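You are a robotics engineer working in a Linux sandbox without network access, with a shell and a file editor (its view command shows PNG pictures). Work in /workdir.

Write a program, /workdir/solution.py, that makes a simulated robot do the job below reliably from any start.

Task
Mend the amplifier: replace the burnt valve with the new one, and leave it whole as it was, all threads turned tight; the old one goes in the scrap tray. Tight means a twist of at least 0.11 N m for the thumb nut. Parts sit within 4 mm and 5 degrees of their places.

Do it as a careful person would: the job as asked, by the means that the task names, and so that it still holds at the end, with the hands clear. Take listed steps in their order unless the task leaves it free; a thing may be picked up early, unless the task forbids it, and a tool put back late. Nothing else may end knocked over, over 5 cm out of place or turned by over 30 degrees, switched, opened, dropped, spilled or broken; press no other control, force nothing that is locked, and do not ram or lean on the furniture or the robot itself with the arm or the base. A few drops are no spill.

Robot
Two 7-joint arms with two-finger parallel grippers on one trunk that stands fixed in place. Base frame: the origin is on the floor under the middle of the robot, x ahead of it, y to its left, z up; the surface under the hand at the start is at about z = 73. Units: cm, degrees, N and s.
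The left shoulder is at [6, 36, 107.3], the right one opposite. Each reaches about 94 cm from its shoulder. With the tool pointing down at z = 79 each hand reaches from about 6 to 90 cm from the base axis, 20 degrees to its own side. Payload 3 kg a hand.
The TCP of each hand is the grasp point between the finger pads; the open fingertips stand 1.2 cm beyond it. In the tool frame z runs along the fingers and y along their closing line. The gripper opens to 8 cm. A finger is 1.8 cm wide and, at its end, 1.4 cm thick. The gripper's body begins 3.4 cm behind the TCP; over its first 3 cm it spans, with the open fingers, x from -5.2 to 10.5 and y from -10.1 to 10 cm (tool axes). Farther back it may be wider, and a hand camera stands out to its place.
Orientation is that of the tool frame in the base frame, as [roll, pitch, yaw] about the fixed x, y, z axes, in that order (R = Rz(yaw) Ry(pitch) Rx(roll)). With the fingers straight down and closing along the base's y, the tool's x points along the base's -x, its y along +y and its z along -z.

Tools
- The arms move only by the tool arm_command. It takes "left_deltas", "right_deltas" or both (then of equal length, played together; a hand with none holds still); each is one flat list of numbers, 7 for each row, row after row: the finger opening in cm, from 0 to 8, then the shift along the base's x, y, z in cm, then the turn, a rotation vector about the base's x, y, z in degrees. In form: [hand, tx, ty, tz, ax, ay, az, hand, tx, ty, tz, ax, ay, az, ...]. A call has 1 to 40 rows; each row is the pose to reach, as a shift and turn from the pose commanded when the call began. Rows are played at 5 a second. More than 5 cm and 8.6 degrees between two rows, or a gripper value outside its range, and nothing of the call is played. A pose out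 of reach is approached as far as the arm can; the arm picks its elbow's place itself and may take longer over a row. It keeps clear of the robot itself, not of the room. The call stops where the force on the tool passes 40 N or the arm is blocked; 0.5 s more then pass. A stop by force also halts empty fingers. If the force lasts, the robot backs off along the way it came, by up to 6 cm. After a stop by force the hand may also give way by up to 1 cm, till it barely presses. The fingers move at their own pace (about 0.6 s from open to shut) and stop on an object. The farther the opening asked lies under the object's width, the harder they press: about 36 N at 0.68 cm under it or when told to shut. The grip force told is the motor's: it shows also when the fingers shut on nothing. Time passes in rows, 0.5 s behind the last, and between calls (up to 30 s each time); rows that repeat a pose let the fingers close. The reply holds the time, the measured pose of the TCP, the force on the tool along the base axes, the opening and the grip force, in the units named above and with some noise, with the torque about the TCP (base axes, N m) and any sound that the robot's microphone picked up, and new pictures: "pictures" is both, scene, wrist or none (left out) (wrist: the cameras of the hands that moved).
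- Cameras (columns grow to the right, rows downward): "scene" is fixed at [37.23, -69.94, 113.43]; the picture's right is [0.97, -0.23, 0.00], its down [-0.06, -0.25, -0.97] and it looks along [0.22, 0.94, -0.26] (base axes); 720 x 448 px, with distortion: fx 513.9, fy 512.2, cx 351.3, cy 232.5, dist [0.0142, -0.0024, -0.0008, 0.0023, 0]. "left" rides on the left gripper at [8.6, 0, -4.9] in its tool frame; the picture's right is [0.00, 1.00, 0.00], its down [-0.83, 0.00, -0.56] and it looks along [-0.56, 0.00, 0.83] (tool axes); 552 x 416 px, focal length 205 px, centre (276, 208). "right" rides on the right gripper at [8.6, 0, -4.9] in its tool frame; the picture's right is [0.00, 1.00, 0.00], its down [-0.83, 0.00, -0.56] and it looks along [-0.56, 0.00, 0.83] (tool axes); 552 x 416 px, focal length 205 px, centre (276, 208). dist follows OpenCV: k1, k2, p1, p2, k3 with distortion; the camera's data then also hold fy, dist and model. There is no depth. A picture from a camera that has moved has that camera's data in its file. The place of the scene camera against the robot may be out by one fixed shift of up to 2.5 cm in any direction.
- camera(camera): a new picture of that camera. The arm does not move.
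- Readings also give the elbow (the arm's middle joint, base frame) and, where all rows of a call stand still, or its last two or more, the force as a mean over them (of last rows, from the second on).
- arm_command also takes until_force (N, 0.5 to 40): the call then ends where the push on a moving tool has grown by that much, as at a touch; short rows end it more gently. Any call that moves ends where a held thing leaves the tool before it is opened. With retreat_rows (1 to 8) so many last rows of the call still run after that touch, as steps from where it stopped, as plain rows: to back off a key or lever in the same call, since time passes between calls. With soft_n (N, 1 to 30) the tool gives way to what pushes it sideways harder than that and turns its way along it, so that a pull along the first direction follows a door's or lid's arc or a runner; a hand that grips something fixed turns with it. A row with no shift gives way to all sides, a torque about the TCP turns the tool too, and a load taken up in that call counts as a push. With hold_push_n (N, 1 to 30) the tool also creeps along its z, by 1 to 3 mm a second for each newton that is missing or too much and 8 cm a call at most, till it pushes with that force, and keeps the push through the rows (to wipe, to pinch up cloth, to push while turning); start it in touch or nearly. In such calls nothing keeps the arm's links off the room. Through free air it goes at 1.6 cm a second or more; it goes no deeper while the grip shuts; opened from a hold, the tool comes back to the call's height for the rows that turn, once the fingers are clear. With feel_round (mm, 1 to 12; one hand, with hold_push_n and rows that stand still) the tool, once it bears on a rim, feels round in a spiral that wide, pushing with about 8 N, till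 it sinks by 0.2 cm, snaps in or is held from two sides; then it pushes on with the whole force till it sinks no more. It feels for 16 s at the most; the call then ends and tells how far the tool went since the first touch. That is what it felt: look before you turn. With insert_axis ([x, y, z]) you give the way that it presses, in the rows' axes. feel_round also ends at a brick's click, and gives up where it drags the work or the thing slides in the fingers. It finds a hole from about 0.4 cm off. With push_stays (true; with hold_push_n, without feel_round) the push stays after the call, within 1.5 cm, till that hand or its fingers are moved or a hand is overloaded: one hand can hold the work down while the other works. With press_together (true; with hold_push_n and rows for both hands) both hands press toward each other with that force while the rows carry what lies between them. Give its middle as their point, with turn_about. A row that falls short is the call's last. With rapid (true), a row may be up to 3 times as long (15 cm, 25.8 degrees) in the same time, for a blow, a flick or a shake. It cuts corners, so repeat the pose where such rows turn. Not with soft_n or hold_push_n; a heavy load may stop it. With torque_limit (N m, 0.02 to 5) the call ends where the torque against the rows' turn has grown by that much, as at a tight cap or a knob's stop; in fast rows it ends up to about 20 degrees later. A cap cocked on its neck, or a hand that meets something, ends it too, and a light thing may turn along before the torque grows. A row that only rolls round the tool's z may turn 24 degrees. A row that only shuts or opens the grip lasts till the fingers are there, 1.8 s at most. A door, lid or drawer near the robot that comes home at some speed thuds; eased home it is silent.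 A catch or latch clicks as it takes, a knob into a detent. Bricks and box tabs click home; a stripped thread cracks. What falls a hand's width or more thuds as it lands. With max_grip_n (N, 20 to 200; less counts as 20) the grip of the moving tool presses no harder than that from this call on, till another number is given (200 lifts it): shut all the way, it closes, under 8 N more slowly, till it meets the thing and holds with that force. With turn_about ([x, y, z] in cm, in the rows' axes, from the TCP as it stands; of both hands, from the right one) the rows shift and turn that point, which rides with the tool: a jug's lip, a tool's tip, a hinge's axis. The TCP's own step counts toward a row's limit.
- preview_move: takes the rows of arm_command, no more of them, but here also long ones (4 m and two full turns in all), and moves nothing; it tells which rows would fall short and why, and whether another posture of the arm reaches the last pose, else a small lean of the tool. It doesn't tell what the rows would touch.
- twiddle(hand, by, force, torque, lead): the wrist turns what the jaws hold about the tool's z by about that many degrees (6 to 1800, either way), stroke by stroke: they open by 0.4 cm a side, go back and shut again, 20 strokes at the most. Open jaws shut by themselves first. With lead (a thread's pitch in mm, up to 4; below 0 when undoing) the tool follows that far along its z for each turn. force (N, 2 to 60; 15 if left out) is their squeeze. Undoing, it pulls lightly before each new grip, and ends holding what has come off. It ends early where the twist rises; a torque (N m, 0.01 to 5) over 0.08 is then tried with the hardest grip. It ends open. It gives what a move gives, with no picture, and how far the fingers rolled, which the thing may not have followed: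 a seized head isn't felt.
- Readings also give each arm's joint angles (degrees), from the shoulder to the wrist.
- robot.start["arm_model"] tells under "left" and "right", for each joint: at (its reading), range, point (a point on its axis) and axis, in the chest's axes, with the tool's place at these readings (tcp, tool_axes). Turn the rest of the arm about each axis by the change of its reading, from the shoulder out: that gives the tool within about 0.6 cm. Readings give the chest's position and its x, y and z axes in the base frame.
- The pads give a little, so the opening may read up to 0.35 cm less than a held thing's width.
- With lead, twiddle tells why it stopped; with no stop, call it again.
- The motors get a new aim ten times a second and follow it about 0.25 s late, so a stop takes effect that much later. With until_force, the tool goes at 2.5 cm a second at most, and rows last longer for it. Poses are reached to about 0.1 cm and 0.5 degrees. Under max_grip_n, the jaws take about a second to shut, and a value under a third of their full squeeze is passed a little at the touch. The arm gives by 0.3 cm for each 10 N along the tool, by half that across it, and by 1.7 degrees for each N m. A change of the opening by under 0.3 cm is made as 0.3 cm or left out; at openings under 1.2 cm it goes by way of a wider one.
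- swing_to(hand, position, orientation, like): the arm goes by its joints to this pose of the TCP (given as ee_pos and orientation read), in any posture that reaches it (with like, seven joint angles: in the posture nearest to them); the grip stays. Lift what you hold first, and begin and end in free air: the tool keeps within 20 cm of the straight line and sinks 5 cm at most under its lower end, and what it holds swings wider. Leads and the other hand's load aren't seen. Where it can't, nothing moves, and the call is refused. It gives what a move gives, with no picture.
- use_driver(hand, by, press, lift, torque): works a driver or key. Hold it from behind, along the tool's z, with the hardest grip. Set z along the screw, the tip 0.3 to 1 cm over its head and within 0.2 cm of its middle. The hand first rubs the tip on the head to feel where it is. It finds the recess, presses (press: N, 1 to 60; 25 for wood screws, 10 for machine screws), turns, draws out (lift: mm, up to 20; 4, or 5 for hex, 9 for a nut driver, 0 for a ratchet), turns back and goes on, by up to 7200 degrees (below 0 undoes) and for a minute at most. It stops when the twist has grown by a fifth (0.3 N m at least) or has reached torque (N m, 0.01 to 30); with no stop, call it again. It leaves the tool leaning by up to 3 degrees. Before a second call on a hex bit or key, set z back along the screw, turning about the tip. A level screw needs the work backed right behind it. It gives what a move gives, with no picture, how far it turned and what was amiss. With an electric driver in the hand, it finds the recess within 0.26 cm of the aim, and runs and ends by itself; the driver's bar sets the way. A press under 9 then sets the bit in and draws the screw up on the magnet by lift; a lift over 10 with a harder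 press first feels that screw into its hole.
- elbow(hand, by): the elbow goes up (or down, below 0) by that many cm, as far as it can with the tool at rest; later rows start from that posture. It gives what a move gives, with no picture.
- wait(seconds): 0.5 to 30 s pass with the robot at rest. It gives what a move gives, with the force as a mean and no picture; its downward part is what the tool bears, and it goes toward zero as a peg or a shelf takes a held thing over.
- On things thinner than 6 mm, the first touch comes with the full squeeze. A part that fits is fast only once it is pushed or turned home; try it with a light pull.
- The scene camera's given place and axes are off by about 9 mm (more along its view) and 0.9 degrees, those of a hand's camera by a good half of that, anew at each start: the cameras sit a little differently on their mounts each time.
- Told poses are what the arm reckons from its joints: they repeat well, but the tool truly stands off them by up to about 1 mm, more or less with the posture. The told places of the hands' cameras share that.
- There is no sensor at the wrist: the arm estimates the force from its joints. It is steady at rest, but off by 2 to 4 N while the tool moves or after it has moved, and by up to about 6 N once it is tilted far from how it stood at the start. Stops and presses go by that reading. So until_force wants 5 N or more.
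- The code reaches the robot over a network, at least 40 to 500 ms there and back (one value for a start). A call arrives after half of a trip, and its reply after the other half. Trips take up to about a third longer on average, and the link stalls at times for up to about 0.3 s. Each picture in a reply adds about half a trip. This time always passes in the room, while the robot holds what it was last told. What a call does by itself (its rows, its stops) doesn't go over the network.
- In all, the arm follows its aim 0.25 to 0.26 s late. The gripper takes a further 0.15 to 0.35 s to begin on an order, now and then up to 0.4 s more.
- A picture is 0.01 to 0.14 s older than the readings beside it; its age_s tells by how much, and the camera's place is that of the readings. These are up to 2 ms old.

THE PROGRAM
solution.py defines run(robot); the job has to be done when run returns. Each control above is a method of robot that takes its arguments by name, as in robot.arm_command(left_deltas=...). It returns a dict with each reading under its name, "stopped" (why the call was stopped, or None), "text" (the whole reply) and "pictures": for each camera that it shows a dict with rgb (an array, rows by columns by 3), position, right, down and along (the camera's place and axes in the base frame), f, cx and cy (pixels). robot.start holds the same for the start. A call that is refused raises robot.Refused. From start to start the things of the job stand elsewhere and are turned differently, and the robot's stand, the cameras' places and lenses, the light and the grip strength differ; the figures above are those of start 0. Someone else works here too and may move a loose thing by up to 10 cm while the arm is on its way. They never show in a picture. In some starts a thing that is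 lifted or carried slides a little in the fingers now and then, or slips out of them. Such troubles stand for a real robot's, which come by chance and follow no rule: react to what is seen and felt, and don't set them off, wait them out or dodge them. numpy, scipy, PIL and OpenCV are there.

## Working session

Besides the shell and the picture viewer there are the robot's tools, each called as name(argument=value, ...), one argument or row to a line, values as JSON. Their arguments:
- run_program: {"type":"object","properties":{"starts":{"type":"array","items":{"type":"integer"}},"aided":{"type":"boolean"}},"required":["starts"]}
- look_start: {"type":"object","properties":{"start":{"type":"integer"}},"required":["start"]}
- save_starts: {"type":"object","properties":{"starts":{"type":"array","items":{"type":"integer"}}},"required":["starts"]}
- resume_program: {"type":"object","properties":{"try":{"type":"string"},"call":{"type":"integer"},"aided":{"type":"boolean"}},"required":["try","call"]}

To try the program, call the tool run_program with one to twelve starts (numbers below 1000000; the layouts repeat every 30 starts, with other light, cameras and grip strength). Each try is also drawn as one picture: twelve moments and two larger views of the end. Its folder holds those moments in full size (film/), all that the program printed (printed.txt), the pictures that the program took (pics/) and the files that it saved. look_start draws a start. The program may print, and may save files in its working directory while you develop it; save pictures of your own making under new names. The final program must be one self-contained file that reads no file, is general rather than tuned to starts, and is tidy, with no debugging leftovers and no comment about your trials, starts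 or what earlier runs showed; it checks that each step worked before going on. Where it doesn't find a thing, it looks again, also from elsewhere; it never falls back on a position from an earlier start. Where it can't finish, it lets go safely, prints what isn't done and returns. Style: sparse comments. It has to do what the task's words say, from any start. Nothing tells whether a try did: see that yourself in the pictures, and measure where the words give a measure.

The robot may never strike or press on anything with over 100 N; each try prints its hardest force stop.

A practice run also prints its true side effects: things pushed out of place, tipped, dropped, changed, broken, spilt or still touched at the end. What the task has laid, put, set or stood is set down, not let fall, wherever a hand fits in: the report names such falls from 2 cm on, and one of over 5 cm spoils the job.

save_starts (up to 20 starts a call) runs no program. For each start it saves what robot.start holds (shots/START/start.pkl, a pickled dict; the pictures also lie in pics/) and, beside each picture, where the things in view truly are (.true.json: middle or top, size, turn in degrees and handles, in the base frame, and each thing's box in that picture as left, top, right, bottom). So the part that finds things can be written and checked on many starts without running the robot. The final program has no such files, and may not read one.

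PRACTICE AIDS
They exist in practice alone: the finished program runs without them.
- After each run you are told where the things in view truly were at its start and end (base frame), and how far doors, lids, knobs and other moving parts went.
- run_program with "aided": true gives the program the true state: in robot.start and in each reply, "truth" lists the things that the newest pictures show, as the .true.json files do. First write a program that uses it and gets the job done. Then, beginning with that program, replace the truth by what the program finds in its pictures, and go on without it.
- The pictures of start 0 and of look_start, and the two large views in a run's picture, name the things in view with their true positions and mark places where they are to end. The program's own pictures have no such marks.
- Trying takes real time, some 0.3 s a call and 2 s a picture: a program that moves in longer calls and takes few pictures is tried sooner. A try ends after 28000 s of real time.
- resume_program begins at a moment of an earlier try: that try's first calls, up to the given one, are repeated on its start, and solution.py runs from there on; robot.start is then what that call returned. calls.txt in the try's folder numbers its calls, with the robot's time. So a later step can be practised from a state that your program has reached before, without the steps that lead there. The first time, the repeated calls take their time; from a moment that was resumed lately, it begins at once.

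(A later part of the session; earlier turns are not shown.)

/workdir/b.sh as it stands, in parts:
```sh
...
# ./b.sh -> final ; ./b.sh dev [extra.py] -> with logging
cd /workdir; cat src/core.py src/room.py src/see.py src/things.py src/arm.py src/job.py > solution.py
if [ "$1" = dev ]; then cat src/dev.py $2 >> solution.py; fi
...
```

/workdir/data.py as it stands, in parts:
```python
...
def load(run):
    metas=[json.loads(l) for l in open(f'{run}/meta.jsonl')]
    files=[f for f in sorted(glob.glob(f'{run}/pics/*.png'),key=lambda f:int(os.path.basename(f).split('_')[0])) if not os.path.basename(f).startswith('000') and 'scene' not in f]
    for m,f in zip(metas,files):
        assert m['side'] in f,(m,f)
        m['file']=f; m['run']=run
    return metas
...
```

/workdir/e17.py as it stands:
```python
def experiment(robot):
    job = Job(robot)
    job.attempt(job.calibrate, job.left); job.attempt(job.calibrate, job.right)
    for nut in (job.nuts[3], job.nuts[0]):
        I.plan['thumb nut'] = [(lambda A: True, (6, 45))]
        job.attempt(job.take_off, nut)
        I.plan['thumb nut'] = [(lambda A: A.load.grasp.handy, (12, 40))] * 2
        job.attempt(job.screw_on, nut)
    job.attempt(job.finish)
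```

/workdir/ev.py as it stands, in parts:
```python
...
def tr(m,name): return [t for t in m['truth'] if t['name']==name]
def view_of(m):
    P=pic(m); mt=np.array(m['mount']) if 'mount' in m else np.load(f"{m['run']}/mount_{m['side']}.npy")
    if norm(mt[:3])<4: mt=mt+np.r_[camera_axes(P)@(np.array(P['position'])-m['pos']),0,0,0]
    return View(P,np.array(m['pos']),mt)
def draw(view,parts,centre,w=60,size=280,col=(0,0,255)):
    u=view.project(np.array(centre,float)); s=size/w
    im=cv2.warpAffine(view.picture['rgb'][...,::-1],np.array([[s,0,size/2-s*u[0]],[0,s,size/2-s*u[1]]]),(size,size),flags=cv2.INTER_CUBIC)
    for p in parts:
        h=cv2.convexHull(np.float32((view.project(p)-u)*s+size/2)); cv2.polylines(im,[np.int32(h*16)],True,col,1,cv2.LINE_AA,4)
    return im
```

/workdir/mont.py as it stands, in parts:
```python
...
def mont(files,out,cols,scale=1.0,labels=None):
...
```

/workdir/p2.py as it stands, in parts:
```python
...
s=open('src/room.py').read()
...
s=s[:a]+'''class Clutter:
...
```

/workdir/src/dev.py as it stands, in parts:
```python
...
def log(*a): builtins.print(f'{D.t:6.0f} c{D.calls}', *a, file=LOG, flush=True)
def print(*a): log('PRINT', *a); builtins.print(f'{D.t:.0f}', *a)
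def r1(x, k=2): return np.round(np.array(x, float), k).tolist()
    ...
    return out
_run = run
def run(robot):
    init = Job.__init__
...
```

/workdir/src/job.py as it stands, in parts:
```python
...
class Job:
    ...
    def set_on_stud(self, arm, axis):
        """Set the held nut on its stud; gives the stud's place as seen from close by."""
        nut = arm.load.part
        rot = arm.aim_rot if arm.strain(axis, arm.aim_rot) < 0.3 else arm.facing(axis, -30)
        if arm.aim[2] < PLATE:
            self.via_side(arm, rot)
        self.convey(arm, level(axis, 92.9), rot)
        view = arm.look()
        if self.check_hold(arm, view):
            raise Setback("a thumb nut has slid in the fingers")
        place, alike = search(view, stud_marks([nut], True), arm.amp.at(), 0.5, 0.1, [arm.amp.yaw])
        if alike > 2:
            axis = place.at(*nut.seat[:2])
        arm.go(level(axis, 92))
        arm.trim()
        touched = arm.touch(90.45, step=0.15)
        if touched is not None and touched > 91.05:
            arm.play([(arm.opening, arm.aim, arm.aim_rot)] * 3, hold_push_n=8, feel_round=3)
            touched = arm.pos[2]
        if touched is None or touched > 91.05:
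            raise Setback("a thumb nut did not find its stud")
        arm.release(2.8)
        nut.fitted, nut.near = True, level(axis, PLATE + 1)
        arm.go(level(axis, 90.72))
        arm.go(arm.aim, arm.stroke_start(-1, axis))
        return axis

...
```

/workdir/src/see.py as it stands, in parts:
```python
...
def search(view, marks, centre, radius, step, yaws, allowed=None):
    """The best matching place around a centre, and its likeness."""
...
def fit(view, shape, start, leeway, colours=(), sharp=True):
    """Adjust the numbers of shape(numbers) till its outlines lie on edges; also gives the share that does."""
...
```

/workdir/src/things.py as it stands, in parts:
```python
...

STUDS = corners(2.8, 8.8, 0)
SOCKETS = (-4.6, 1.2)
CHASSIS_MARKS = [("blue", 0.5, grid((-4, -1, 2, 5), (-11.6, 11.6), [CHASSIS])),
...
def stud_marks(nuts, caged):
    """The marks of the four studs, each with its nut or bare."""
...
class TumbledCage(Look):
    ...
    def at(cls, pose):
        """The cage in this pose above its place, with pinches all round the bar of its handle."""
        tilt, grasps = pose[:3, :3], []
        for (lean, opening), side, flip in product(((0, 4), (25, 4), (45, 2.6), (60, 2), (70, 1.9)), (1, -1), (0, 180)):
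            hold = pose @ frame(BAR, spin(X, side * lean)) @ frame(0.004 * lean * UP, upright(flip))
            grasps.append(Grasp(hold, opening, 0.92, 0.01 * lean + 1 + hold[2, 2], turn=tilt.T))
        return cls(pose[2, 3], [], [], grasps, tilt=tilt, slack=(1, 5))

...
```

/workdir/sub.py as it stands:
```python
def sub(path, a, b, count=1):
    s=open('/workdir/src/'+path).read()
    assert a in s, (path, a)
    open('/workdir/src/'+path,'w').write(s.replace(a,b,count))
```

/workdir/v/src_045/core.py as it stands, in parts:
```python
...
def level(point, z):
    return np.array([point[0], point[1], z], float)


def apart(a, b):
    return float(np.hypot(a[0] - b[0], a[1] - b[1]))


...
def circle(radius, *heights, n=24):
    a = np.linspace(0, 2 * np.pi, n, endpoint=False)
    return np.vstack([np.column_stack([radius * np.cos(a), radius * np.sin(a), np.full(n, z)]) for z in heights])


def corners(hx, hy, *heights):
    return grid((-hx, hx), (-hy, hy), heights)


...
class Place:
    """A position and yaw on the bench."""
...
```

```bash
cd /workdir && cat ev.py data.py mont.py; ls runs | tail -15; grep -h set_on_stud runs/050_*/log.txt; df -h . | tail -1
```

```text
import runpy,sys,time
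from data import *
from mont import mont
G={}
exec(''.join(open(f'src/{f}.py').read() for f in ('core','room','see','things','arm','job')),G)
globals().update({k:v for k,v in G.items() if not k.startswith('__')})
def tr(m,name): return [t for t in m['truth'] if t['name']==name]
def view_of(m):
    P=pic(m); mt=np.array(m['mount']) if 'mount' in m else np.load(f"{m['run']}/mount_{m['side']}.npy")
    if norm(mt[:3])<4: mt=mt+np.r_[camera_axes(P)@(np.array(P['position'])-m['pos']),0,0,0]
    return View(P,np.array(m['pos']),mt)
def draw(view,parts,centre,w=60,size=280,col=(0,0,255)):
    u=view.project(np.array(centre,float)); s=size/w
    im=cv2.warpAffine(view.picture['rgb'][...,::-1],np.array([[s,0,size/2-s*u[0]],[0,s,size/2-s*u[1]]]),(size,size),flags=cv2.INTER_CUBIC)
    for p in parts:
        h=cv2.convexHull(np.float32((view.project(p)-u)*s+size/2)); cv2.polylines(im,[np.int32(h*16)],True,col,1,cv2.LINE_AA,4)
    return im
import json,glob,numpy as np,cv2,os
def load(run):
    metas=[json.loads(l) for l in open(f'{run}/meta.jsonl')]
    files=[f for f in sorted(glob.glob(f'{run}/pics/*.png'),key=lambda f:int(os.path.basename(f).split('_')[0])) if not os.path.basename(f).startswith('000') and 'scene' not in f]
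    for m,f in zip(metas,files):
        assert m['side'] in f,(m,f)
        m['file']=f; m['run']=run
    return metas
def pic(m):
    P=json.load(open(m['file'].replace('.png','.json'))); P['rgb']=cv2.imread(m['file'])[...,::-1].copy(); return P
def show(run,ns,out='v/a.png',cols=3,scale=1.0):
    from mont import mont
    M={m['n']:m for m in load(run)}
    mont([M[n]['file'] for n in ns],out,cols,scale,[f"{n} {M[n]['tag']}" for n in ns])
if __name__=='__main__':
    import sys
    show('runs/'+sys.argv[1],[int(x) for x in sys.argv[4:]],cols=int(sys.argv[2]),scale=float(sys.argv[3]))
import sys,cv2,numpy as np
def mont(files,out,cols,scale=1.0,labels=None):
    ims=[cv2.imread(f) if isinstance(f,str) else f for f in files]
    ims=[cv2.resize(i,None,fx=scale,fy=scale,interpolation=cv2.INTER_AREA if scale<1 else cv2.INTER_CUBIC) for i in ims]
    h=max(i.shape[0] for i in ims);w=max(i.shape[1] for i in ims)
    rows=(len(ims)+cols-1)//cols
    M=np.zeros((rows*h,cols*w,3),np.uint8)
    for k,i in enumerate(ims):
        r,c=divmod(k,cols);M[r*h:r*h+i.shape[0],c*w:c*w+i.shape[1]]=i
        if labels: cv2.putText(M,str(labels[k]),(c*w+3,r*h+14),0,0.5,(0,255,255),1)
    cv2.imwrite(out,M)
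if __name__=='__main__':
    mont(sys.argv[4:],sys.argv[1],int(sys.argv[2]),float(sys.argv[3]),[f.split('/')[-1] for f in sys.argv[4:]])
045_start44
045_start45
045_start46
045_start47
045_start48
045_start49
045_start50
045_start51
045_start52
045_start53
045_start54
050_start101
050_start47
050_start83
050_start90
   500 c280   #67 set_on_stud [0.06, 0.03] 0.1 alike 0.85
   841 c436   #90 set_on_stud [0.12, -0.12] 0.0 alike 0.82
  1055 c604   #142 set_on_stud [0.16, -0.02] 0.1 alike 0.75
  1160 c682   #198 set_on_stud [0.1, -0.02] 0.2 alike 0.7
/dev/vda        252G  2.6G   79G   4% /
```

```bash
cd /workdir && cat > t45.py <<'E'
from ev import *
import glob
ims=[];labs=[]
for run in sorted(glob.glob(f'runs/{sys.argv[1]}_*')):
    for m in load(run):
        if m['tag'].startswith('set_on_stud'):
            v=view_of(m); amp=Place(m['amp'],m['amp'][2])
            st=min(STUDS,key=lambda s:apart(amp.at(*s[:2]),m['pos']))
            a=amp.at(*st[:2])
            ims.append(draw(v,[a+circle(0.22,88.9,89.9)],level(a,90.2),w=90,size=360)); labs.append(f"{run[-8:]} {m['n']}")
            ims.append(draw(v,[],level(a,90.2),w=90,size=360)); labs.append('')
            t=tr(m,'valve cage')
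            print(run,m['n'],np.round(v.origin-level(a,89.9),2),m['amp'],t and (t[0]['centre'],t[0]['yaw']))
mont(ims,'v/a.png',4,1,labs)
E
python3 t45.py 050
```

```text
runs/050_start101 67 [-6.27 -5.96  8.44] [58.62511360276209, 9.011197518144519, 0.05005323001009192] ([58.6, 9.0, 85.5], -90.0)
runs/050_start101 90 [-4.26  7.52  7.88] [58.63073247645528, 9.005900400105153, 0.017782862875261596] ([58.6, 9.0, 85.5], -90.0)
runs/050_start47 142 [-7.62  4.47  7.89] [63.6243702527747, 14.136253235570171, 0.10883380099798978] ([63.6, 14.0, 85.5], -90.0)
runs/050_start90 198 [-4.18  7.55  8.34] [58.64589124084701, 9.037947579962731, 0.22939317301208856] ([58.6, 9.0, 85.5], -90.0)
```

View /workdir/v/a.png

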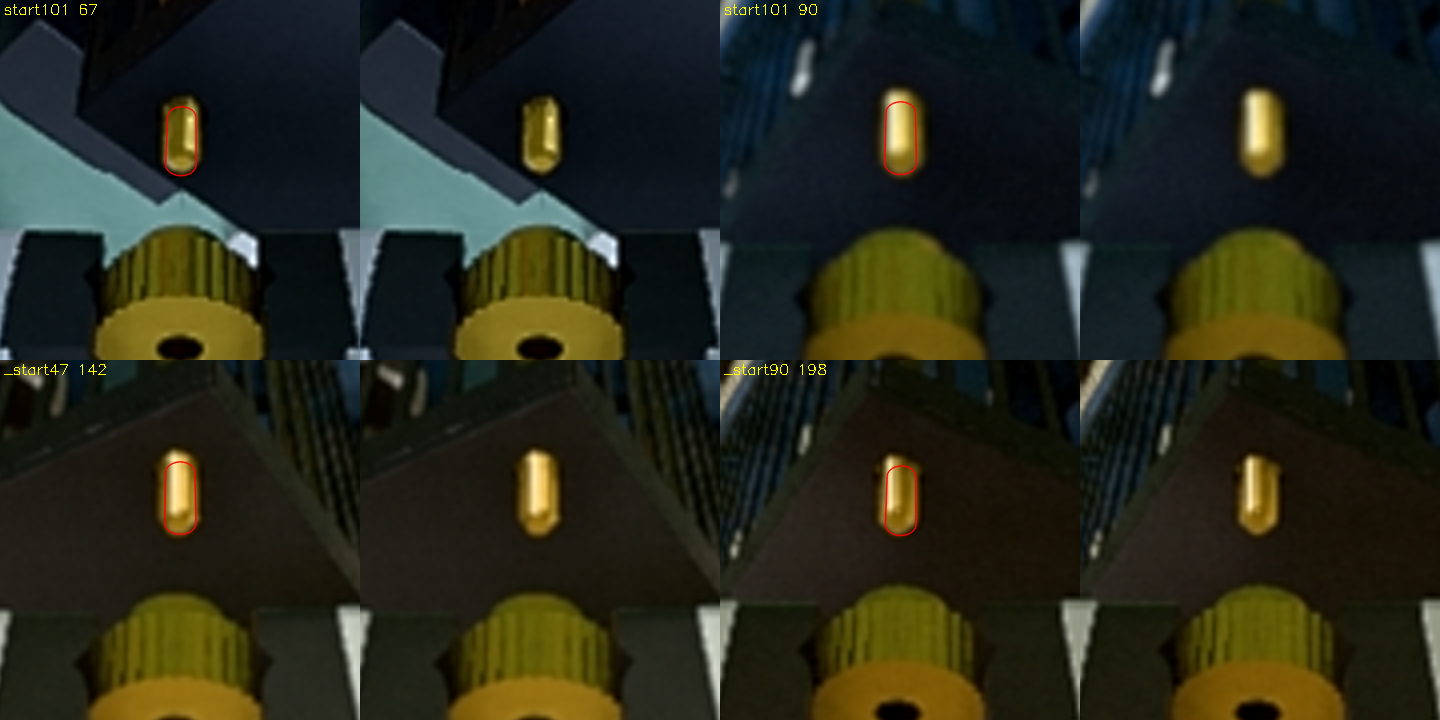

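```bash
cd /workdir && cat > t46.py <<'E'
from ev import *
import glob
for run in sorted(glob.glob(f'runs/{sys.argv[1]}_*')):
    for m in load(run):
        if m['tag'].startswith('set_on_stud'):
            v=view_of(m); amp=Place(m['amp'],m['amp'][2])
            st=min(STUDS,key=lambda s:apart(amp.at(*s[:2]),m['pos']))
            a=amp.at(*st[:2])
            out=[]
            for low in (88.9,88.75,88.65):
                marks=[("olive",1,circle(0.18,low,89.35,89.85,n=8)),("olive",-0.5,np.vstack([circle(0.42,89.4,89.9,n=8),circle(0.15,90.15,n=8)]))]
                p,al=search(v,marks,a,0.5,0.1,[0]); 
                n,sh=fit(v,lambda n:[level(n,0)+circle(0.24,low,89.87)],p.xy,np.array([0.5,0.5]),("olive",))
                out.append((np.round(p.xy-a[:2],2).tolist(),round(al,2),np.round(n-a[:2],2).tolist(),round(sh,2)))
            print(run[-8:],m['n'],*out,sep='\n   ')
E
python3 t46.py 050
```

```text
start101
   67
   ([0.02, 0.04], 0.83, [-0.07, -0.09], 1.0)
   ([0.02, 0.04], 0.83, [-0.04, -0.05], 1.0)
   ([0.04, 0.04], 0.83, [-0.03, -0.06], 0.72)
start101
   90
   ([0.1, -0.08], 0.79, [-0.04, 0.16], 0.59)
   ([0.1, -0.08], 0.79, [0.03, 0.0], 0.88)
   ([0.1, -0.08], 0.79, [0.04, -0.02], 0.84)
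_start47
   142
   ([0.1, -0.1], 0.73, [-0.01, 0.0], 0.47)
   ([0.1, -0.1], 0.73, [-0.01, -0.01], 0.72)
   ([0.1, -0.1], 0.73, [0.04, -0.01], 0.66)
_start90
   198
   ([0.06, -0.1], 0.74, [-0.06, 0.09], 0.73)
   ([0.04, -0.08], 0.74, [-0.03, 0.02], 1.0)
   ([0.06, -0.1], 0.74, [-0.01, -0.0], 0.84)
```

```bash
cd /workdir && python3 - <<'E'
from sub import sub
sub('job.py','''        place, alike = search(view, stud_marks([nut], True), arm.amp.at(), 0.5, 0.1, [arm.amp.yaw])
        if alike > 2:
            axis = place.at(*nut.seat[:2])
''','''        place, _ = search(view, stud_marks([nut], True), arm.amp.at(), 0.5, 0.1, [arm.amp.yaw])
        found, share = fit(view, lambda n: [level(n, 0) + STUD_END], place.at(*nut.seat[:2])[:2], np.ones(2), ["olive"])
        if share > 0.6 and 0.1 < apart(found, axis) < 0.7:
            axis = level(found, 0)
''')
sub('things.py','''STUDS = corners(2.8, 8.8, 0)
''','''STUDS, STUD_END = corners(2.8, 8.8, 0), circle(0.24, 88.75, 89.87)
''')
sub('dev.py','''_run = run
''','''_fit = fit
def fit(*a, **k):
    out = _fit(*a, **k); f = sys._getframe(1)
    if f.f_code.co_name == 'set_on_stud': log('   stud fit', r1(out[0] - f.f_locals['axis'][:2]), round(out[1], 2))
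    return out
_run = run
''')
E
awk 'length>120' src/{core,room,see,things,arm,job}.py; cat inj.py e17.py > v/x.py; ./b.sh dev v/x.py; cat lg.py
```

```text
1844 solution.py
# python3 lg.py RUN -> notable lines of each start's log
import sys,glob,re
for d in sorted(glob.glob(f'runs/{sys.argv[1]}_start*'),key=lambda d:int(d.split('start')[1])):
    L=open(d+'/log.txt').read().splitlines(); print('==',d[5:])
    step=''
    for l in L:
        if 'STEP' in l: step=l.split('STEP')[1].split()[0]
        k=any(w in l for w in ('PRINT','SLID','REFUSED','Traceback','Error','crack','bad grip','LOGBUG','swing_to','END','thud')) and 'preview' not in l or ('inspect' in l and 'inspect 0' not in l) or ('stop' in l and 'touch' not in l and 'twist' not in l and 'sank' not in l and 'left the' not in l and 'preview' not in l)
        if k: print(f'[{step}]',re.sub(r'\s+',' ',l)[:170])
```

run_program(
  starts=[47,90,83,101,58,73,132,95],
  aided=true,
)

```text
start 47: the program ran to its end; ended at 1331 s after 723 calls; force stops 0; side effects: va scrap was pushed out of place; mo locks was pushed out of place; picture: runs/051_start47/film.png
truly, at the start (base frame, cm): valve cage middle [63.6, 14.0, 85.5], turned -90.0 degrees; valve middle [63.6, 15.2, 83.3], turned -90.0 degrees; valve middle [50.4, 18.6, 74.5], turned -149.0 degrees; thumb nut middle [60.8, 22.8, 89.5], turned -90.0 degrees; thumb nut middle [66.4, 22.8, 89.5], turned -90.0 degrees; thumb nut middle [60.8, 5.2, 89.5], turned -90.0 degrees; thumb nut middle [66.4, 5.2, 89.5], turned -90.0 degrees; burnt valve middle [63.6, 9.4, 83.3], turned -90.0 degrees; scrap top [73.3, -9.0, 73.4], turned -90.0 degrees; covered pickup middle [61.8, -22.3, 74.2], turned -94.0 degrees; open-coil pickup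 middle [61.8, -29.5, 74.2], turned -87.0 degrees; valve holder middle [60.3, -7.5, 73.9], turned -90.0 degrees; tailpiece middle [76.3, -23.0, 73.7], turned -93.0 degrees; scrap tray middle [73.3, -9.0, 74.6], turned -90.0 degrees; guitar bridge middle [75.8, -29.5, 73.6], turned -86.0 degrees
truly, at the end (base frame, cm): valve cage middle [63.6, 14.0, 85.5], turned -90.0 degrees; valve middle [50.4, 18.6, 74.5], turned -149.0 degrees; thumb nut middle [60.8, 22.8, 89.5], turned -122.0 degrees; thumb nut middle [66.4, 22.8, 89.5], turned -90.0 degrees; thumb nut middle [66.4, 5.2, 89.5], turned -3.0 degrees; burnt valve middle [63.6, 9.4, 83.3], turned -90.0 degrees; scrap top [70.7, -16.7, 73.4], turned -92.0 degrees; saddle box middle [57.1, 60.0, 73.8], turned -94.0 degrees; open-coil pickup middle [61.8, -29.5, 74.2], turned -87.0 degrees; jack box middle [64.6, 62.0, 73.9], turned -52.0 degrees; guitar body middle [70.7, -58.0, 77.0], turned -90.0 degrees; pick tin middle [57.3, 69.5, 73.8], turned -85.0 degrees; covered pickup middle [61.6, -22.7, 74.2], turned -100.0 degrees
truly, parts that move: brown parts box right back ear turns from 90 (shut) to 0 (open) degrees: 0 at the start, 0 to 0 on the way, 0 at the end; brown parts box right lid wing turns from 90 (shut) to 0 (open) degrees: 0 at the start, 0 to 0 on the way, 0 at the end; brown parts box right side turns from 90 (shut) to 0 (open) degrees: 0 at the start, 0 to 0 on the way, 0 at the end
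130 Setback: the thumb nut slipped out of the fingers
216 Setback: the thumb nut slipped out of the fingers
257 Setback: the fingers met something on their way in
309 Setback: the fingers met something on their way in
360 Setback: the thumb nut lay where no hand could grasp it
401 Setback: the thumb nut slipped out of the fingers
446 Setback: the thumb nut lay where no hand could grasp it
491 Setback: the thumb nut lay where no hand could grasp it
529 Setback: the fingers met something on their way in
566 Setback: the fingers met something on their way in
610 Setback: the thumb nut lay where no hand could grasp it
744 Setback: the thumb nut slipped out of the fingers
1025 Setback: the thumb nut slipped out of the fingers
1070 Setback: the thumb nut slipped out of the fingers
1171 Setback: the thumb nut slipped out of the fingers

start 90: the program ran to its end; ended at 1205 s after 629 calls; force stops 0; side effects: none; picture: runs/051_start90/film.png
truly, at the start (base frame, cm): valve cage middle [58.6, 9.0, 85.5], turned -90.0 degrees; valve middle [58.6, 10.2, 83.3], turned -90.0 degrees; valve middle [45.6, -5.2, 74.5], turned 46.0 degrees; thumb nut middle [55.8, 17.8, 89.5], turned -90.0 degrees; thumb nut middle [61.4, 17.8, 89.5], turned -90.0 degrees; thumb nut middle [55.8, 0.2, 89.5], turned -90.0 degrees; thumb nut middle [61.4, 0.2, 89.5], turned -90.0 degrees; burnt valve middle [58.6, 4.4, 83.3], turned -90.0 degrees; scrap top [68.3, -14.0, 73.4], turned -90.0 degrees; covered pickup middle [56.8, -27.3, 74.2], turned -94.0 degrees; open-coil pickup middle [56.8, -34.5, 74.2], turned -87.0 degrees; valve holder middle [55.3, -12.5, 73.9], turned -90.0 degrees; valve amp middle [61.1, 9.0, 81.4], turned -90.0 degrees; scrap tray middle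 [68.3, -14.0, 74.6], turned -90.0 degrees; tailpiece middle [71.3, -28.0, 73.7], turned -93.0 degrees; guitar bridge middle [70.8, -34.5, 73.6], turned -86.0 degrees
truly, at the end (base frame, cm): valve cage middle [58.6, 9.0, 85.5], turned -90.0 degrees; valve middle [58.6, 10.2, 83.3], turned -90.0 degrees; valve middle [45.6, -5.2, 74.5], turned 46.0 degrees; thumb nut middle [55.8, 17.8, 89.5], turned 63.0 degrees; thumb nut middle [61.4, 17.8, 89.5], turned -90.0 degrees; thumb nut middle [55.8, 0.2, 89.5], turned -90.0 degrees; thumb nut middle [61.4, 0.2, 89.5], turned -55.0 degrees; burnt valve middle [58.6, 4.4, 83.3], turned -90.0 degrees; scrap top [68.8, -13.9, 73.4], turned -90.0 degrees; open-coil pickup middle [56.8, -34.5, 74.2], turned -87.0 degrees; covered pickup middle [56.8, -27.5, 74.2], turned -97.0 degrees; guitar body middle [65.7, -63.0, 77.0], turned -90.0 degrees; guitar bridge middle [70.8, -34.5, 73.6], turned -86.0 degrees
truly, parts that move: brown parts box right side turns from 90 (shut) to 0 (open) degrees: 0 at the start, 0 to 0 on the way, 0 at the end
134 Setback: the thumb nut slipped out of the fingers
171 Setback: the fingers met something on their way in
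212 Setback: what looked like a thumb nut is not one, or has moved
301 Setback: the thumb nut is no longer where it was seen
357 Setback: the thumb nut slipped out of the fingers
457 Setback: the thumb nut slipped out of the fingers
747 Setback: the thumb nut slipped out of the fingers
794 Setback: the thumb nut slipped out of the fingers
1049 Setback: the thumb nut slipped out of the fingers

start 83: the program ran to its end; ended at 1075 s after 540 calls; force stops 0; side effects: none; picture: runs/051_start83/film.png
truly, at the start (base frame, cm): valve cage middle [63.6, -1.0, 85.5], turned -90.0 degrees; valve middle [63.6, 0.2, 83.3], turned -90.0 degrees; valve middle [51.2, 9.5, 74.6], turned 114.0 degrees; thumb nut middle [60.8, 7.8, 89.5], turned -90.0 degrees; thumb nut middle [66.4, 7.8, 89.5], turned -90.0 degrees; thumb nut middle [60.8, -9.8, 89.5], turned -90.0 degrees; thumb nut middle [66.4, -9.8, 89.5], turned -90.0 degrees; burnt valve middle [63.6, -5.6, 83.3], turned -90.0 degrees; scrap top [73.3, -24.0, 73.4], turned -90.0 degrees; valve amp middle [66.2, -1.0, 81.4], turned -90.0 degrees; leaflet middle [90.1, 3.8, 86.3], turned -86.0 degrees; valve holder middle [60.3, -22.5, 73.9], turned -90.0 degrees
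truly, at the end (base frame, cm): valve cage middle [63.6, -1.0, 85.5], turned -90.0 degrees; valve middle [63.6, 0.2, 83.3], turned -90.0 degrees; valve middle [51.2, 9.5, 74.6], turned 114.0 degrees; thumb nut middle [60.7, 7.8, 89.5], turned -106.0 degrees; thumb nut middle [66.3, 7.8, 89.5], turned -90.0 degrees; thumb nut middle [60.8, -9.8, 89.5], turned -90.0 degrees; thumb nut middle [66.4, -9.8, 89.5], turned 178.0 degrees; burnt valve middle [63.6, -5.6, 83.3], turned -90.0 degrees; scrap top [74.2, -24.0, 73.4], turned -94.0 degrees; open-coil pickup middle [61.8, -44.5, 74.2], turned -87.0 degrees; covered pickup middle [61.8, -37.3, 74.2], turned -94.0 degrees; jack box middle [64.7, 44.8, 73.9], turned -87.0 degrees; valve holder middle [60.4, -22.1, 73.9], turned -87.0 degrees
truly, parts that move: brown parts box right side turns from 90 (shut) to 0 (open) degrees: 0 at the start, 0 to 0 on the way, 0 at the end; brown parts box right back ear turns from 90 (shut) to 0 (open) degrees: 0 at the start, 0 to 0 on the way, 0 at the end; brown parts box right lid wing turns from 90 (shut) to 0 (open) degrees: 0 at the start, 0 to 0 on the way, 0 at the end
130 Setback: the thumb nut slipped out of the fingers
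172 Setback: the fingers met something on their way in
266 Setback: the thumb nut slipped out of the fingers
318 Setback: the fingers met something on their way in
363 Setback: the fingers met something on their way in
415 Setback: the thumb nut lay where no hand could grasp it
501 Setback: the thumb nut slipped out of the fingers
826 Setback: the thumb nut slipped out of the fingers
872 Setback: the thumb nut slipped out of the fingers
883 Setback: a thumb nut is on its stud after all
952 Setback: the left hand did not get where it was sent

start 101: the program ran to its end; ended at 1223 s after 652 calls; force stops 1, the hardest at 40 N; side effects: none; picture: runs/051_start101/film.png
truly, at the start (base frame, cm): valve cage middle [58.6, 9.0, 85.5], turned -90.0 degrees; valve middle [58.6, 10.2, 83.3], turned -90.0 degrees; valve middle [45.5, -11.3, 74.5], turned -154.0 degrees; thumb nut middle [55.8, 17.8, 89.5], turned -90.0 degrees; thumb nut middle [61.4, 17.8, 89.5], turned -90.0 degrees; thumb nut middle [55.8, 0.2, 89.5], turned -90.0 degrees; thumb nut middle [61.4, 0.2, 89.5], turned -90.0 degrees; burnt valve middle [58.6, 4.4, 83.3], turned -90.0 degrees; scrap top [68.3, -14.0, 73.4], turned -90.0 degrees; covered pickup middle [56.8, -27.3, 74.2], turned -94.0 degrees; valve holder middle [55.3, -12.5, 73.9], turned -90.0 degrees; open-coil pickup middle [56.8, -34.5, 74.2], turned -87.0 degrees; scrap tray middle [68.3, -14.0, 74.6], turned -90.0 degrees; tailpiece middle [71.3, -28.0, 73.7], turned -93.0 degrees
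truly, at the end (base frame, cm): valve cage middle [58.6, 9.0, 85.5], turned -90.0 degrees; valve middle [58.6, 10.2, 83.3], turned -90.0 degrees; valve middle [45.5, -11.3, 74.5], turned -154.0 degrees; thumb nut middle [55.8, 17.8, 89.5], turned -14.0 degrees; thumb nut middle [61.4, 17.8, 89.5], turned -90.0 degrees; thumb nut middle [55.8, 0.2, 89.5], turned -90.0 degrees; thumb nut middle [61.4, 0.2, 89.5], turned 29.0 degrees; burnt valve middle [58.6, 4.4, 83.3], turned -90.0 degrees; scrap top [69.2, -14.0, 73.4], turned -94.0 degrees; saddle box middle [52.1, 55.0, 73.8], turned -94.0 degrees; open-coil pickup middle [56.8, -34.5, 74.2], turned -87.0 degrees; jack box middle [59.7, 54.8, 73.9], turned -87.0 degrees; pick tin middle [52.3, 64.5, 73.8], turned -85.0 degrees; covered pickup middle [56.8, -27.3, 74.2], turned -94.0 degrees; guitar body middle [65.7, -63.0, 77.0], turned -90.0 degrees; pin box middle [59.9, 64.2, 73.8], turned -96.0 degrees
truly, parts that move: brown parts box right side turns from 90 (shut) to 0 (open) degrees: 0 at the start, 0 to 0 on the way, 0 at the end
133 Setback: the thumb nut slipped out of the fingers
176 Setback: the fingers met something on their way in
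274 Setback: the thumb nut slipped out of the fingers
325 Setback: the thumb nut slipped out of the fingers
475 Setback: the thumb nut slipped out of the fingers
701 Setback: the thumb nut slipped out of the fingers
746 Setback: the thumb nut slipped out of the fingers
790 Setback: the thumb nut slipped out of the fingers
826 Setback: the thumb nut slipped out of the fingers
968 Setback: the thumb nut slipped out of the fingers

start 58: the program ran to its end; ended at 979 s after 523 calls; force stops 0; side effects: va nut3 is still touched; picture: runs/051_start58/film.png
truly, at the start (base frame, cm): valve cage middle [58.6, 9.0, 85.5], turned -90.0 degrees; valve middle [58.6, 10.2, 83.3], turned -90.0 degrees; valve middle [42.2, -9.2, 74.5], turned 144.0 degrees; thumb nut middle [55.8, 17.8, 89.5], turned -90.0 degrees; thumb nut middle [61.4, 17.8, 89.5], turned -90.0 degrees; thumb nut middle [55.8, 0.2, 89.5], turned -90.0 degrees; thumb nut middle [61.4, 0.2, 89.5], turned -90.0 degrees; burnt valve middle [58.6, 4.4, 83.3], turned -90.0 degrees; scrap top [68.3, -14.0, 73.4], turned -90.0 degrees; valve amp middle [61.1, 9.0, 81.4], turned -90.0 degrees; scrap tray middle [68.3, -14.0, 74.6], turned -90.0 degrees; valve holder middle [55.3, -12.5, 73.9], turned -90.0 degrees; covered pickup middle [56.8, -27.3, 74.2], turned -94.0 degrees
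truly, at the end (base frame, cm): valve cage middle [58.6, 9.0, 85.5], turned -90.0 degrees; valve middle [58.6, 10.2, 83.3], turned -90.0 degrees; valve middle [42.2, -9.2, 74.5], turned 144.0 degrees; thumb nut middle [55.8, 17.8, 89.5], turned -90.0 degrees; thumb nut middle [61.4, 17.8, 89.5], turned -90.0 degrees; thumb nut middle [55.8, 0.2, 89.5], turned -90.0 degrees; thumb nut middle [51.3, -18.7, 80.0], turned -68.0 degrees; burnt valve middle [58.6, 4.4, 83.3], turned -90.0 degrees; scrap top [68.8, -13.9, 73.4], turned -90.0 degrees; valve holder middle [55.3, -12.5, 73.9], turned -90.0 degrees; covered pickup middle [56.8, -27.3, 74.2], turned -95.0 degrees; open-coil pickup middle [56.8, -34.5, 74.2], turned -87.0 degrees; scrap tray middle [68.8, -13.9, 74.6], turned -90.0 degrees; tailpiece middle [71.3, -28.0, 73.7], turned -93.0 degrees; guitar bridge middle [70.8, -34.5, 73.6], turned -86.0 degrees; valve amp middle [61.1, 9.0, 81.4], turned -90.0 degrees
truly, parts that move: brown parts box right side turns from 90 (shut) to 0 (open) degrees: 0 at the start, 0 to 0 on the way, 0 at the end
e it was sent
640 Setback: the right hand did not get where it was sent
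647 Setback: the right hand did not get where it was sent
654 Setback: the right hand did not get where it was sent
663 Setback: it found no way there; nothing moved
684 Setback: the right hand did not get where it was sent
691 Setback: the right hand did not get where it was sent
698 Setback: the right hand did not get where it was sent
707 Setback: the right hand did not get where it was sent
714 Setback: the right hand did not get where it was sent
721 Setback: the right hand did not get where it was sent
729 Setback: the right hand did not get where it was sent
736 Setback: the right hand did not get where it was sent
743 Setback: the right hand did not get where it was sent
750 Setback: the right hand did not get where it was sent
757 Setback: the right hand did not get where it was sent
764 Setback: the right hand did not get where it was sent
771 Setback: the right hand did not get where it was sent
778 Setback: the right hand did not get where it was sent
786 Setback: the right hand did not get where it was sent
793 Setback: the right hand did not get where it was sent
800 Setback: the right hand did not get where it was sent
807 Setback: the right hand did not get where it was sent
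814 Setback: the right hand did not get where it was sent
842 Setback: the right hand did not get where it was sent
849 Setback: the right hand did not get where it was sent
856 Setback: the right hand did not get where it was sent
863 Setback: the right hand did not get where it was sent
872 Setback: the right hand did not get where it was sent
880 Setback: the right hand did not get where it was sent
887 Setback: the right hand did not get where it was sent
894 Setback: the right hand did not get where it was sent
901 Setback: the right hand did not get where it was sent
908 Setback: the right hand did not get where it was sent
915 Setback: the right hand did not get where it was sent
922 Setback: the right hand did not get where it was sent
929 Setback: the right hand did not get where it was sent
936 Setback: the right hand did not get where it was sent
943 Setback: the right hand did not get where it was sent
950 Setback: the right hand did not get where it was sent
958 Setback: the right hand did not get where it was sent
965 Setback: the right hand did not get where it was sent
972 Setback: the right hand did not get where it was sent
979 Setback: the right hand did not get where it was sent

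start 73: the program ran to its end; ended at 898 s after 475 calls; force stops 0; side effects: va holder was pushed out of place; picture: runs/051_start73/film.png
truly, at the start (base frame, cm): valve cage middle [58.6, 9.0, 85.5], turned -90.0 degrees; valve middle [58.6, 10.2, 83.3], turned -90.0 degrees; valve middle [44.3, 12.4, 74.5], turned -150.0 degrees; thumb nut middle [55.8, 17.8, 89.5], turned -90.0 degrees; thumb nut middle [61.4, 17.8, 89.5], turned -90.0 degrees; thumb nut middle [55.8, 0.2, 89.5], turned -90.0 degrees; thumb nut middle [61.4, 0.2, 89.5], turned -90.0 degrees; burnt valve middle [58.6, 4.4, 83.3], turned -90.0 degrees; scrap top [68.3, -14.0, 73.4], turned -90.0 degrees; valve amp middle [61.2, 9.0, 81.4], turned -90.0 degrees; valve holder middle [55.3, -12.5, 73.9], turned -90.0 degrees; covered pickup middle [56.8, -27.3, 74.2], turned -94.0 degrees; scrap tray middle [68.3, -14.0, 74.6], turned -90.0 degrees; open-coil pickup middle [56.8, -34.5, 74.2], turned -87.0 degrees; tailpiece middle [71.3, -28.0, 73.7], turned -93.0 degrees; saddle box middle [52.1, 55.0, 73.8], turned -94.0 degrees
truly, at the end (base frame, cm): valve cage middle [58.6, 9.0, 85.5], turned -90.0 degrees; valve middle [44.3, 12.4, 74.5], turned -150.0 degrees; thumb nut middle [55.8, 17.8, 89.5], turned -102.0 degrees; thumb nut middle [61.4, 17.8, 89.5], turned -90.0 degrees; thumb nut middle [55.8, 0.2, 89.5], turned -90.0 degrees; thumb nut middle [61.4, 0.2, 89.5], turned -26.0 degrees; burnt valve middle [58.6, 4.4, 83.3], turned -90.0 degrees; scrap top [68.3, -14.0, 73.4], turned -90.0 degrees; open-coil pickup middle [56.8, -34.5, 74.2], turned -87.0 degrees; covered pickup middle [56.8, -27.3, 74.2], turned -94.0 degrees; guitar body middle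 [65.7, -63.0, 77.0], turned -90.0 degrees; guitar bridge middle [70.8, -34.5, 73.6], turned -86.0 degrees
truly, parts that move: brown parts box right side turns from 90 (shut) to 0 (open) degrees: 0 at the start, 0 to 0 on the way, 0 at the end; brown parts box right back ear turns from 90 (shut) to 0 (open) degrees: 0 at the start, 0 to 0 on the way, 0 at the end
130 Setback: the thumb nut slipped out of the fingers
243 Setback: the thumb nut slipped out of the fingers
345 Setback: the thumb nut lay where no hand could grasp it
387 Setback: the thumb nut slipped out of the fingers
482 Setback: the thumb nut slipped out of the fingers
729 Setback: the thumb nut slipped out of the fingers
780 Setback: the thumb nut slipped out of the fingers
791 Setback: a thumb nut is on its stud after all

start 132: the program ran to its end; ended at 2320 s after 1292 calls; force stops 0; side effects: va scrap was pushed out of place; va holder was pushed out of place; picture: runs/051_start132/film.png
truly, at the start (base frame, cm): valve cage middle [58.6, 9.0, 85.5], turned -90.0 degrees; valve middle [58.6, 10.2, 83.3], turned -90.0 degrees; valve middle [42.4, 9.7, 74.5], turned -147.0 degrees; thumb nut middle [55.8, 17.8, 89.5], turned -90.0 degrees; thumb nut middle [61.4, 17.8, 89.5], turned -90.0 degrees; thumb nut middle [55.8, 0.2, 89.5], turned -90.0 degrees; thumb nut middle [61.4, 0.2, 89.5], turned -90.0 degrees; burnt valve middle [58.6, 4.4, 83.3], turned -90.0 degrees; scrap top [68.3, -14.0, 73.4], turned -90.0 degrees; valve holder middle [55.3, -12.5, 73.9], turned -90.0 degrees; covered pickup middle [56.8, -27.3, 74.2], turned -94.0 degrees; scrap tray middle [68.3, -14.0, 74.6], turned -90.0 degrees; open-coil pickup middle [56.8, -34.5, 74.2], turned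 -87.0 degrees; valve amp middle [61.1, 9.0, 81.4], turned -90.0 degrees; tailpiece middle [71.3, -28.0, 73.7], turned -93.0 degrees; guitar bridge middle [70.8, -34.5, 73.6], turned -86.0 degrees
truly, at the end (base frame, cm): valve cage middle [58.6, 9.0, 85.5], turned -90.0 degrees; valve middle [58.6, 10.2, 83.3], turned -90.0 degrees; valve middle [42.4, 9.7, 74.5], turned -147.0 degrees; thumb nut middle [55.8, 17.8, 89.5], turned -102.0 degrees; thumb nut middle [61.4, 17.8, 89.5], turned -90.0 degrees; thumb nut middle [55.8, 0.2, 89.5], turned -90.0 degrees; thumb nut middle [81.5, -19.4, 74.0], turned 113.0 degrees; burnt valve middle [58.6, 4.4, 83.3], turned -90.0 degrees; scrap top [79.4, -19.6, 73.4], turned -87.0 degrees; saddle box middle [52.1, 55.0, 73.8], turned -94.0 degrees; open-coil pickup middle [56.8, -34.5, 74.2], turned -87.0 degrees; jack box middle [59.7, 54.8, 73.9], turned -87.0 degrees; pick tin middle [52.3, 64.5, 73.8], turned -85.0 degrees; covered pickup middle [56.8, -27.3, 74.2], turned -94.0 degrees; guitar body middle [65.7, -63.0, 77.0], turned -90.0 degrees; pin box middle [59.9, 64.2, 73.8], turned -96.0 degrees
truly, parts that move: brown parts box right side turns from 90 (shut) to 0 (open) degrees: 0 at the start, 0 to 0 on the way, 0 at the end; brown parts box right lid wing turns from 90 (shut) to 0 (open) degrees: 0 at the start, 0 to 0 on the way, 0 at the end; brown parts box right back ear turns from 90 (shut) to 0 (open) degrees: 0 at the start, 0 to 0 on the way, 0 at the end
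134 Setback: the thumb nut slipped out of the fingers
170 Setback: the fingers met something on their way in
255 Setback: the thumb nut is no longer where it was seen
302 Setback: the thumb nut slipped out of the fingers
345 Setback: the thumb nut slipped out of the fingers
400 Setback: the thumb nut lay where no hand could grasp it
442 Setback: what looked like a thumb nut is not one, or has moved
485 Setback: what looked like a thumb nut is not one, or has moved
593 Setback: what looked like a thumb nut is not one, or has moved
712 Setback: what looked like a thumb nut is not one, or has moved
816 Setback: what looked like a thumb nut is not one, or has moved
917 Setback: the fingers met something on their way in
1045 Setback: the fingers met something on their way in
1155 Setback: the thumb nut lay where no hand could grasp it
1280 Setback: the thumb nut lay where no hand could grasp it
1414 Setback: the thumb nut lay where no hand could grasp it
1563 Setback: the thumb nut lay where no hand could grasp it
1677 Setback: what looked like a thumb nut is not one, or has moved
1829 Setback: the thumb nut lay where no hand could grasp it
1944 Setback: what looked like a thumb nut is not one, or has moved
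2063 Setback: what looked like a thumb nut is not one, or has moved
2165 Setback: the thumb nut slipped out of the fingers

start 95: the program ran to its end; ended at 910 s after 474 calls; force stops 0; side effects: none; picture: runs/051_start95/film.png
truly, at the start (base frame, cm): valve cage middle [58.6, 9.0, 85.5], turned -90.0 degrees; valve middle [58.6, 10.2, 83.3], turned -90.0 degrees; valve middle [47.3, -0.7, 74.5], turned 107.0 degrees; thumb nut middle [55.8, 17.8, 89.5], turned -90.0 degrees; thumb nut middle [61.4, 17.8, 89.5], turned -90.0 degrees; thumb nut middle [55.8, 0.2, 89.5], turned -90.0 degrees; thumb nut middle [61.4, 0.2, 89.5], turned -90.0 degrees; burnt valve middle [58.6, 4.4, 83.3], turned -90.0 degrees; scrap top [68.3, -14.0, 73.4], turned -90.0 degrees; covered pickup middle [56.8, -27.3, 74.2], turned -94.0 degrees; scrap tray middle [68.3, -14.0, 74.6], turned -90.0 degrees; tailpiece middle [71.3, -28.0, 73.7], turned -93.0 degrees; valve holder middle [55.3, -12.5, 73.9], turned -90.0 degrees; open-coil pickup middle [56.8, -34.5, 74.2], turned -87.0 degrees; guitar bridge middle [70.8, -34.5, 73.6], turned -86.0 degrees
truly, at the end (base frame, cm): valve cage middle [58.6, 9.0, 85.5], turned -90.0 degrees; valve middle [58.6, 10.2, 83.3], turned -90.0 degrees; valve middle [47.3, -0.7, 74.5], turned 107.0 degrees; thumb nut middle [55.8, 17.8, 89.5], turned -146.0 degrees; thumb nut middle [61.4, 17.8, 89.5], turned -90.0 degrees; thumb nut middle [55.8, 0.2, 89.5], turned -90.0 degrees; thumb nut middle [61.4, 0.2, 89.5], turned -174.0 degrees; burnt valve middle [58.6, 4.4, 83.3], turned -90.0 degrees; scrap top [69.0, -14.0, 73.4], turned -91.0 degrees; saddle box middle [52.1, 55.0, 73.8], turned -94.0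 degrees; open-coil pickup middle [56.8, -34.5, 74.2], turned -87.0 degrees; jack box middle [59.7, 54.8, 73.9], turned -87.0 degrees; pick tin middle [52.3, 64.5, 73.8], turned -85.0 degrees; covered pickup middle [56.8, -27.3, 74.2], turned -94.0 degrees; guitar body middle [65.7, -63.0, 77.0], turned -90.0 degrees; pin box middle [59.9, 64.2, 73.8], turned -96.0 degrees
truly, parts that move: brown parts box right side turns from 90 (shut) to 0 (open) degrees: 0 at the start, 0 to 0 on the way, 0 at the end
131 Setback: the thumb nut slipped out of the fingers
168 Setback: the thumb nut is no longer where it was seen
270 Setback: the thumb nut slipped out of the fingers
301 Setback: the fingers met something on their way in
334 Setback: the fingers met something on their way in
380 Setback: the thumb nut lay where no hand could grasp it
423 Setback: the thumb nut slipped out of the fingers
469 Setback: a thumb nut did not find its stud
476 Setback: the thumb nut slipped out of the fingers
486 Setback: a thumb nut is on its stud after all
678 Setback: the thumb nut slipped out of the fingers
725 Setback: the thumb nut slipped out of the fingers
764 Setback: the thumb nut slipped out of the fingers
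```

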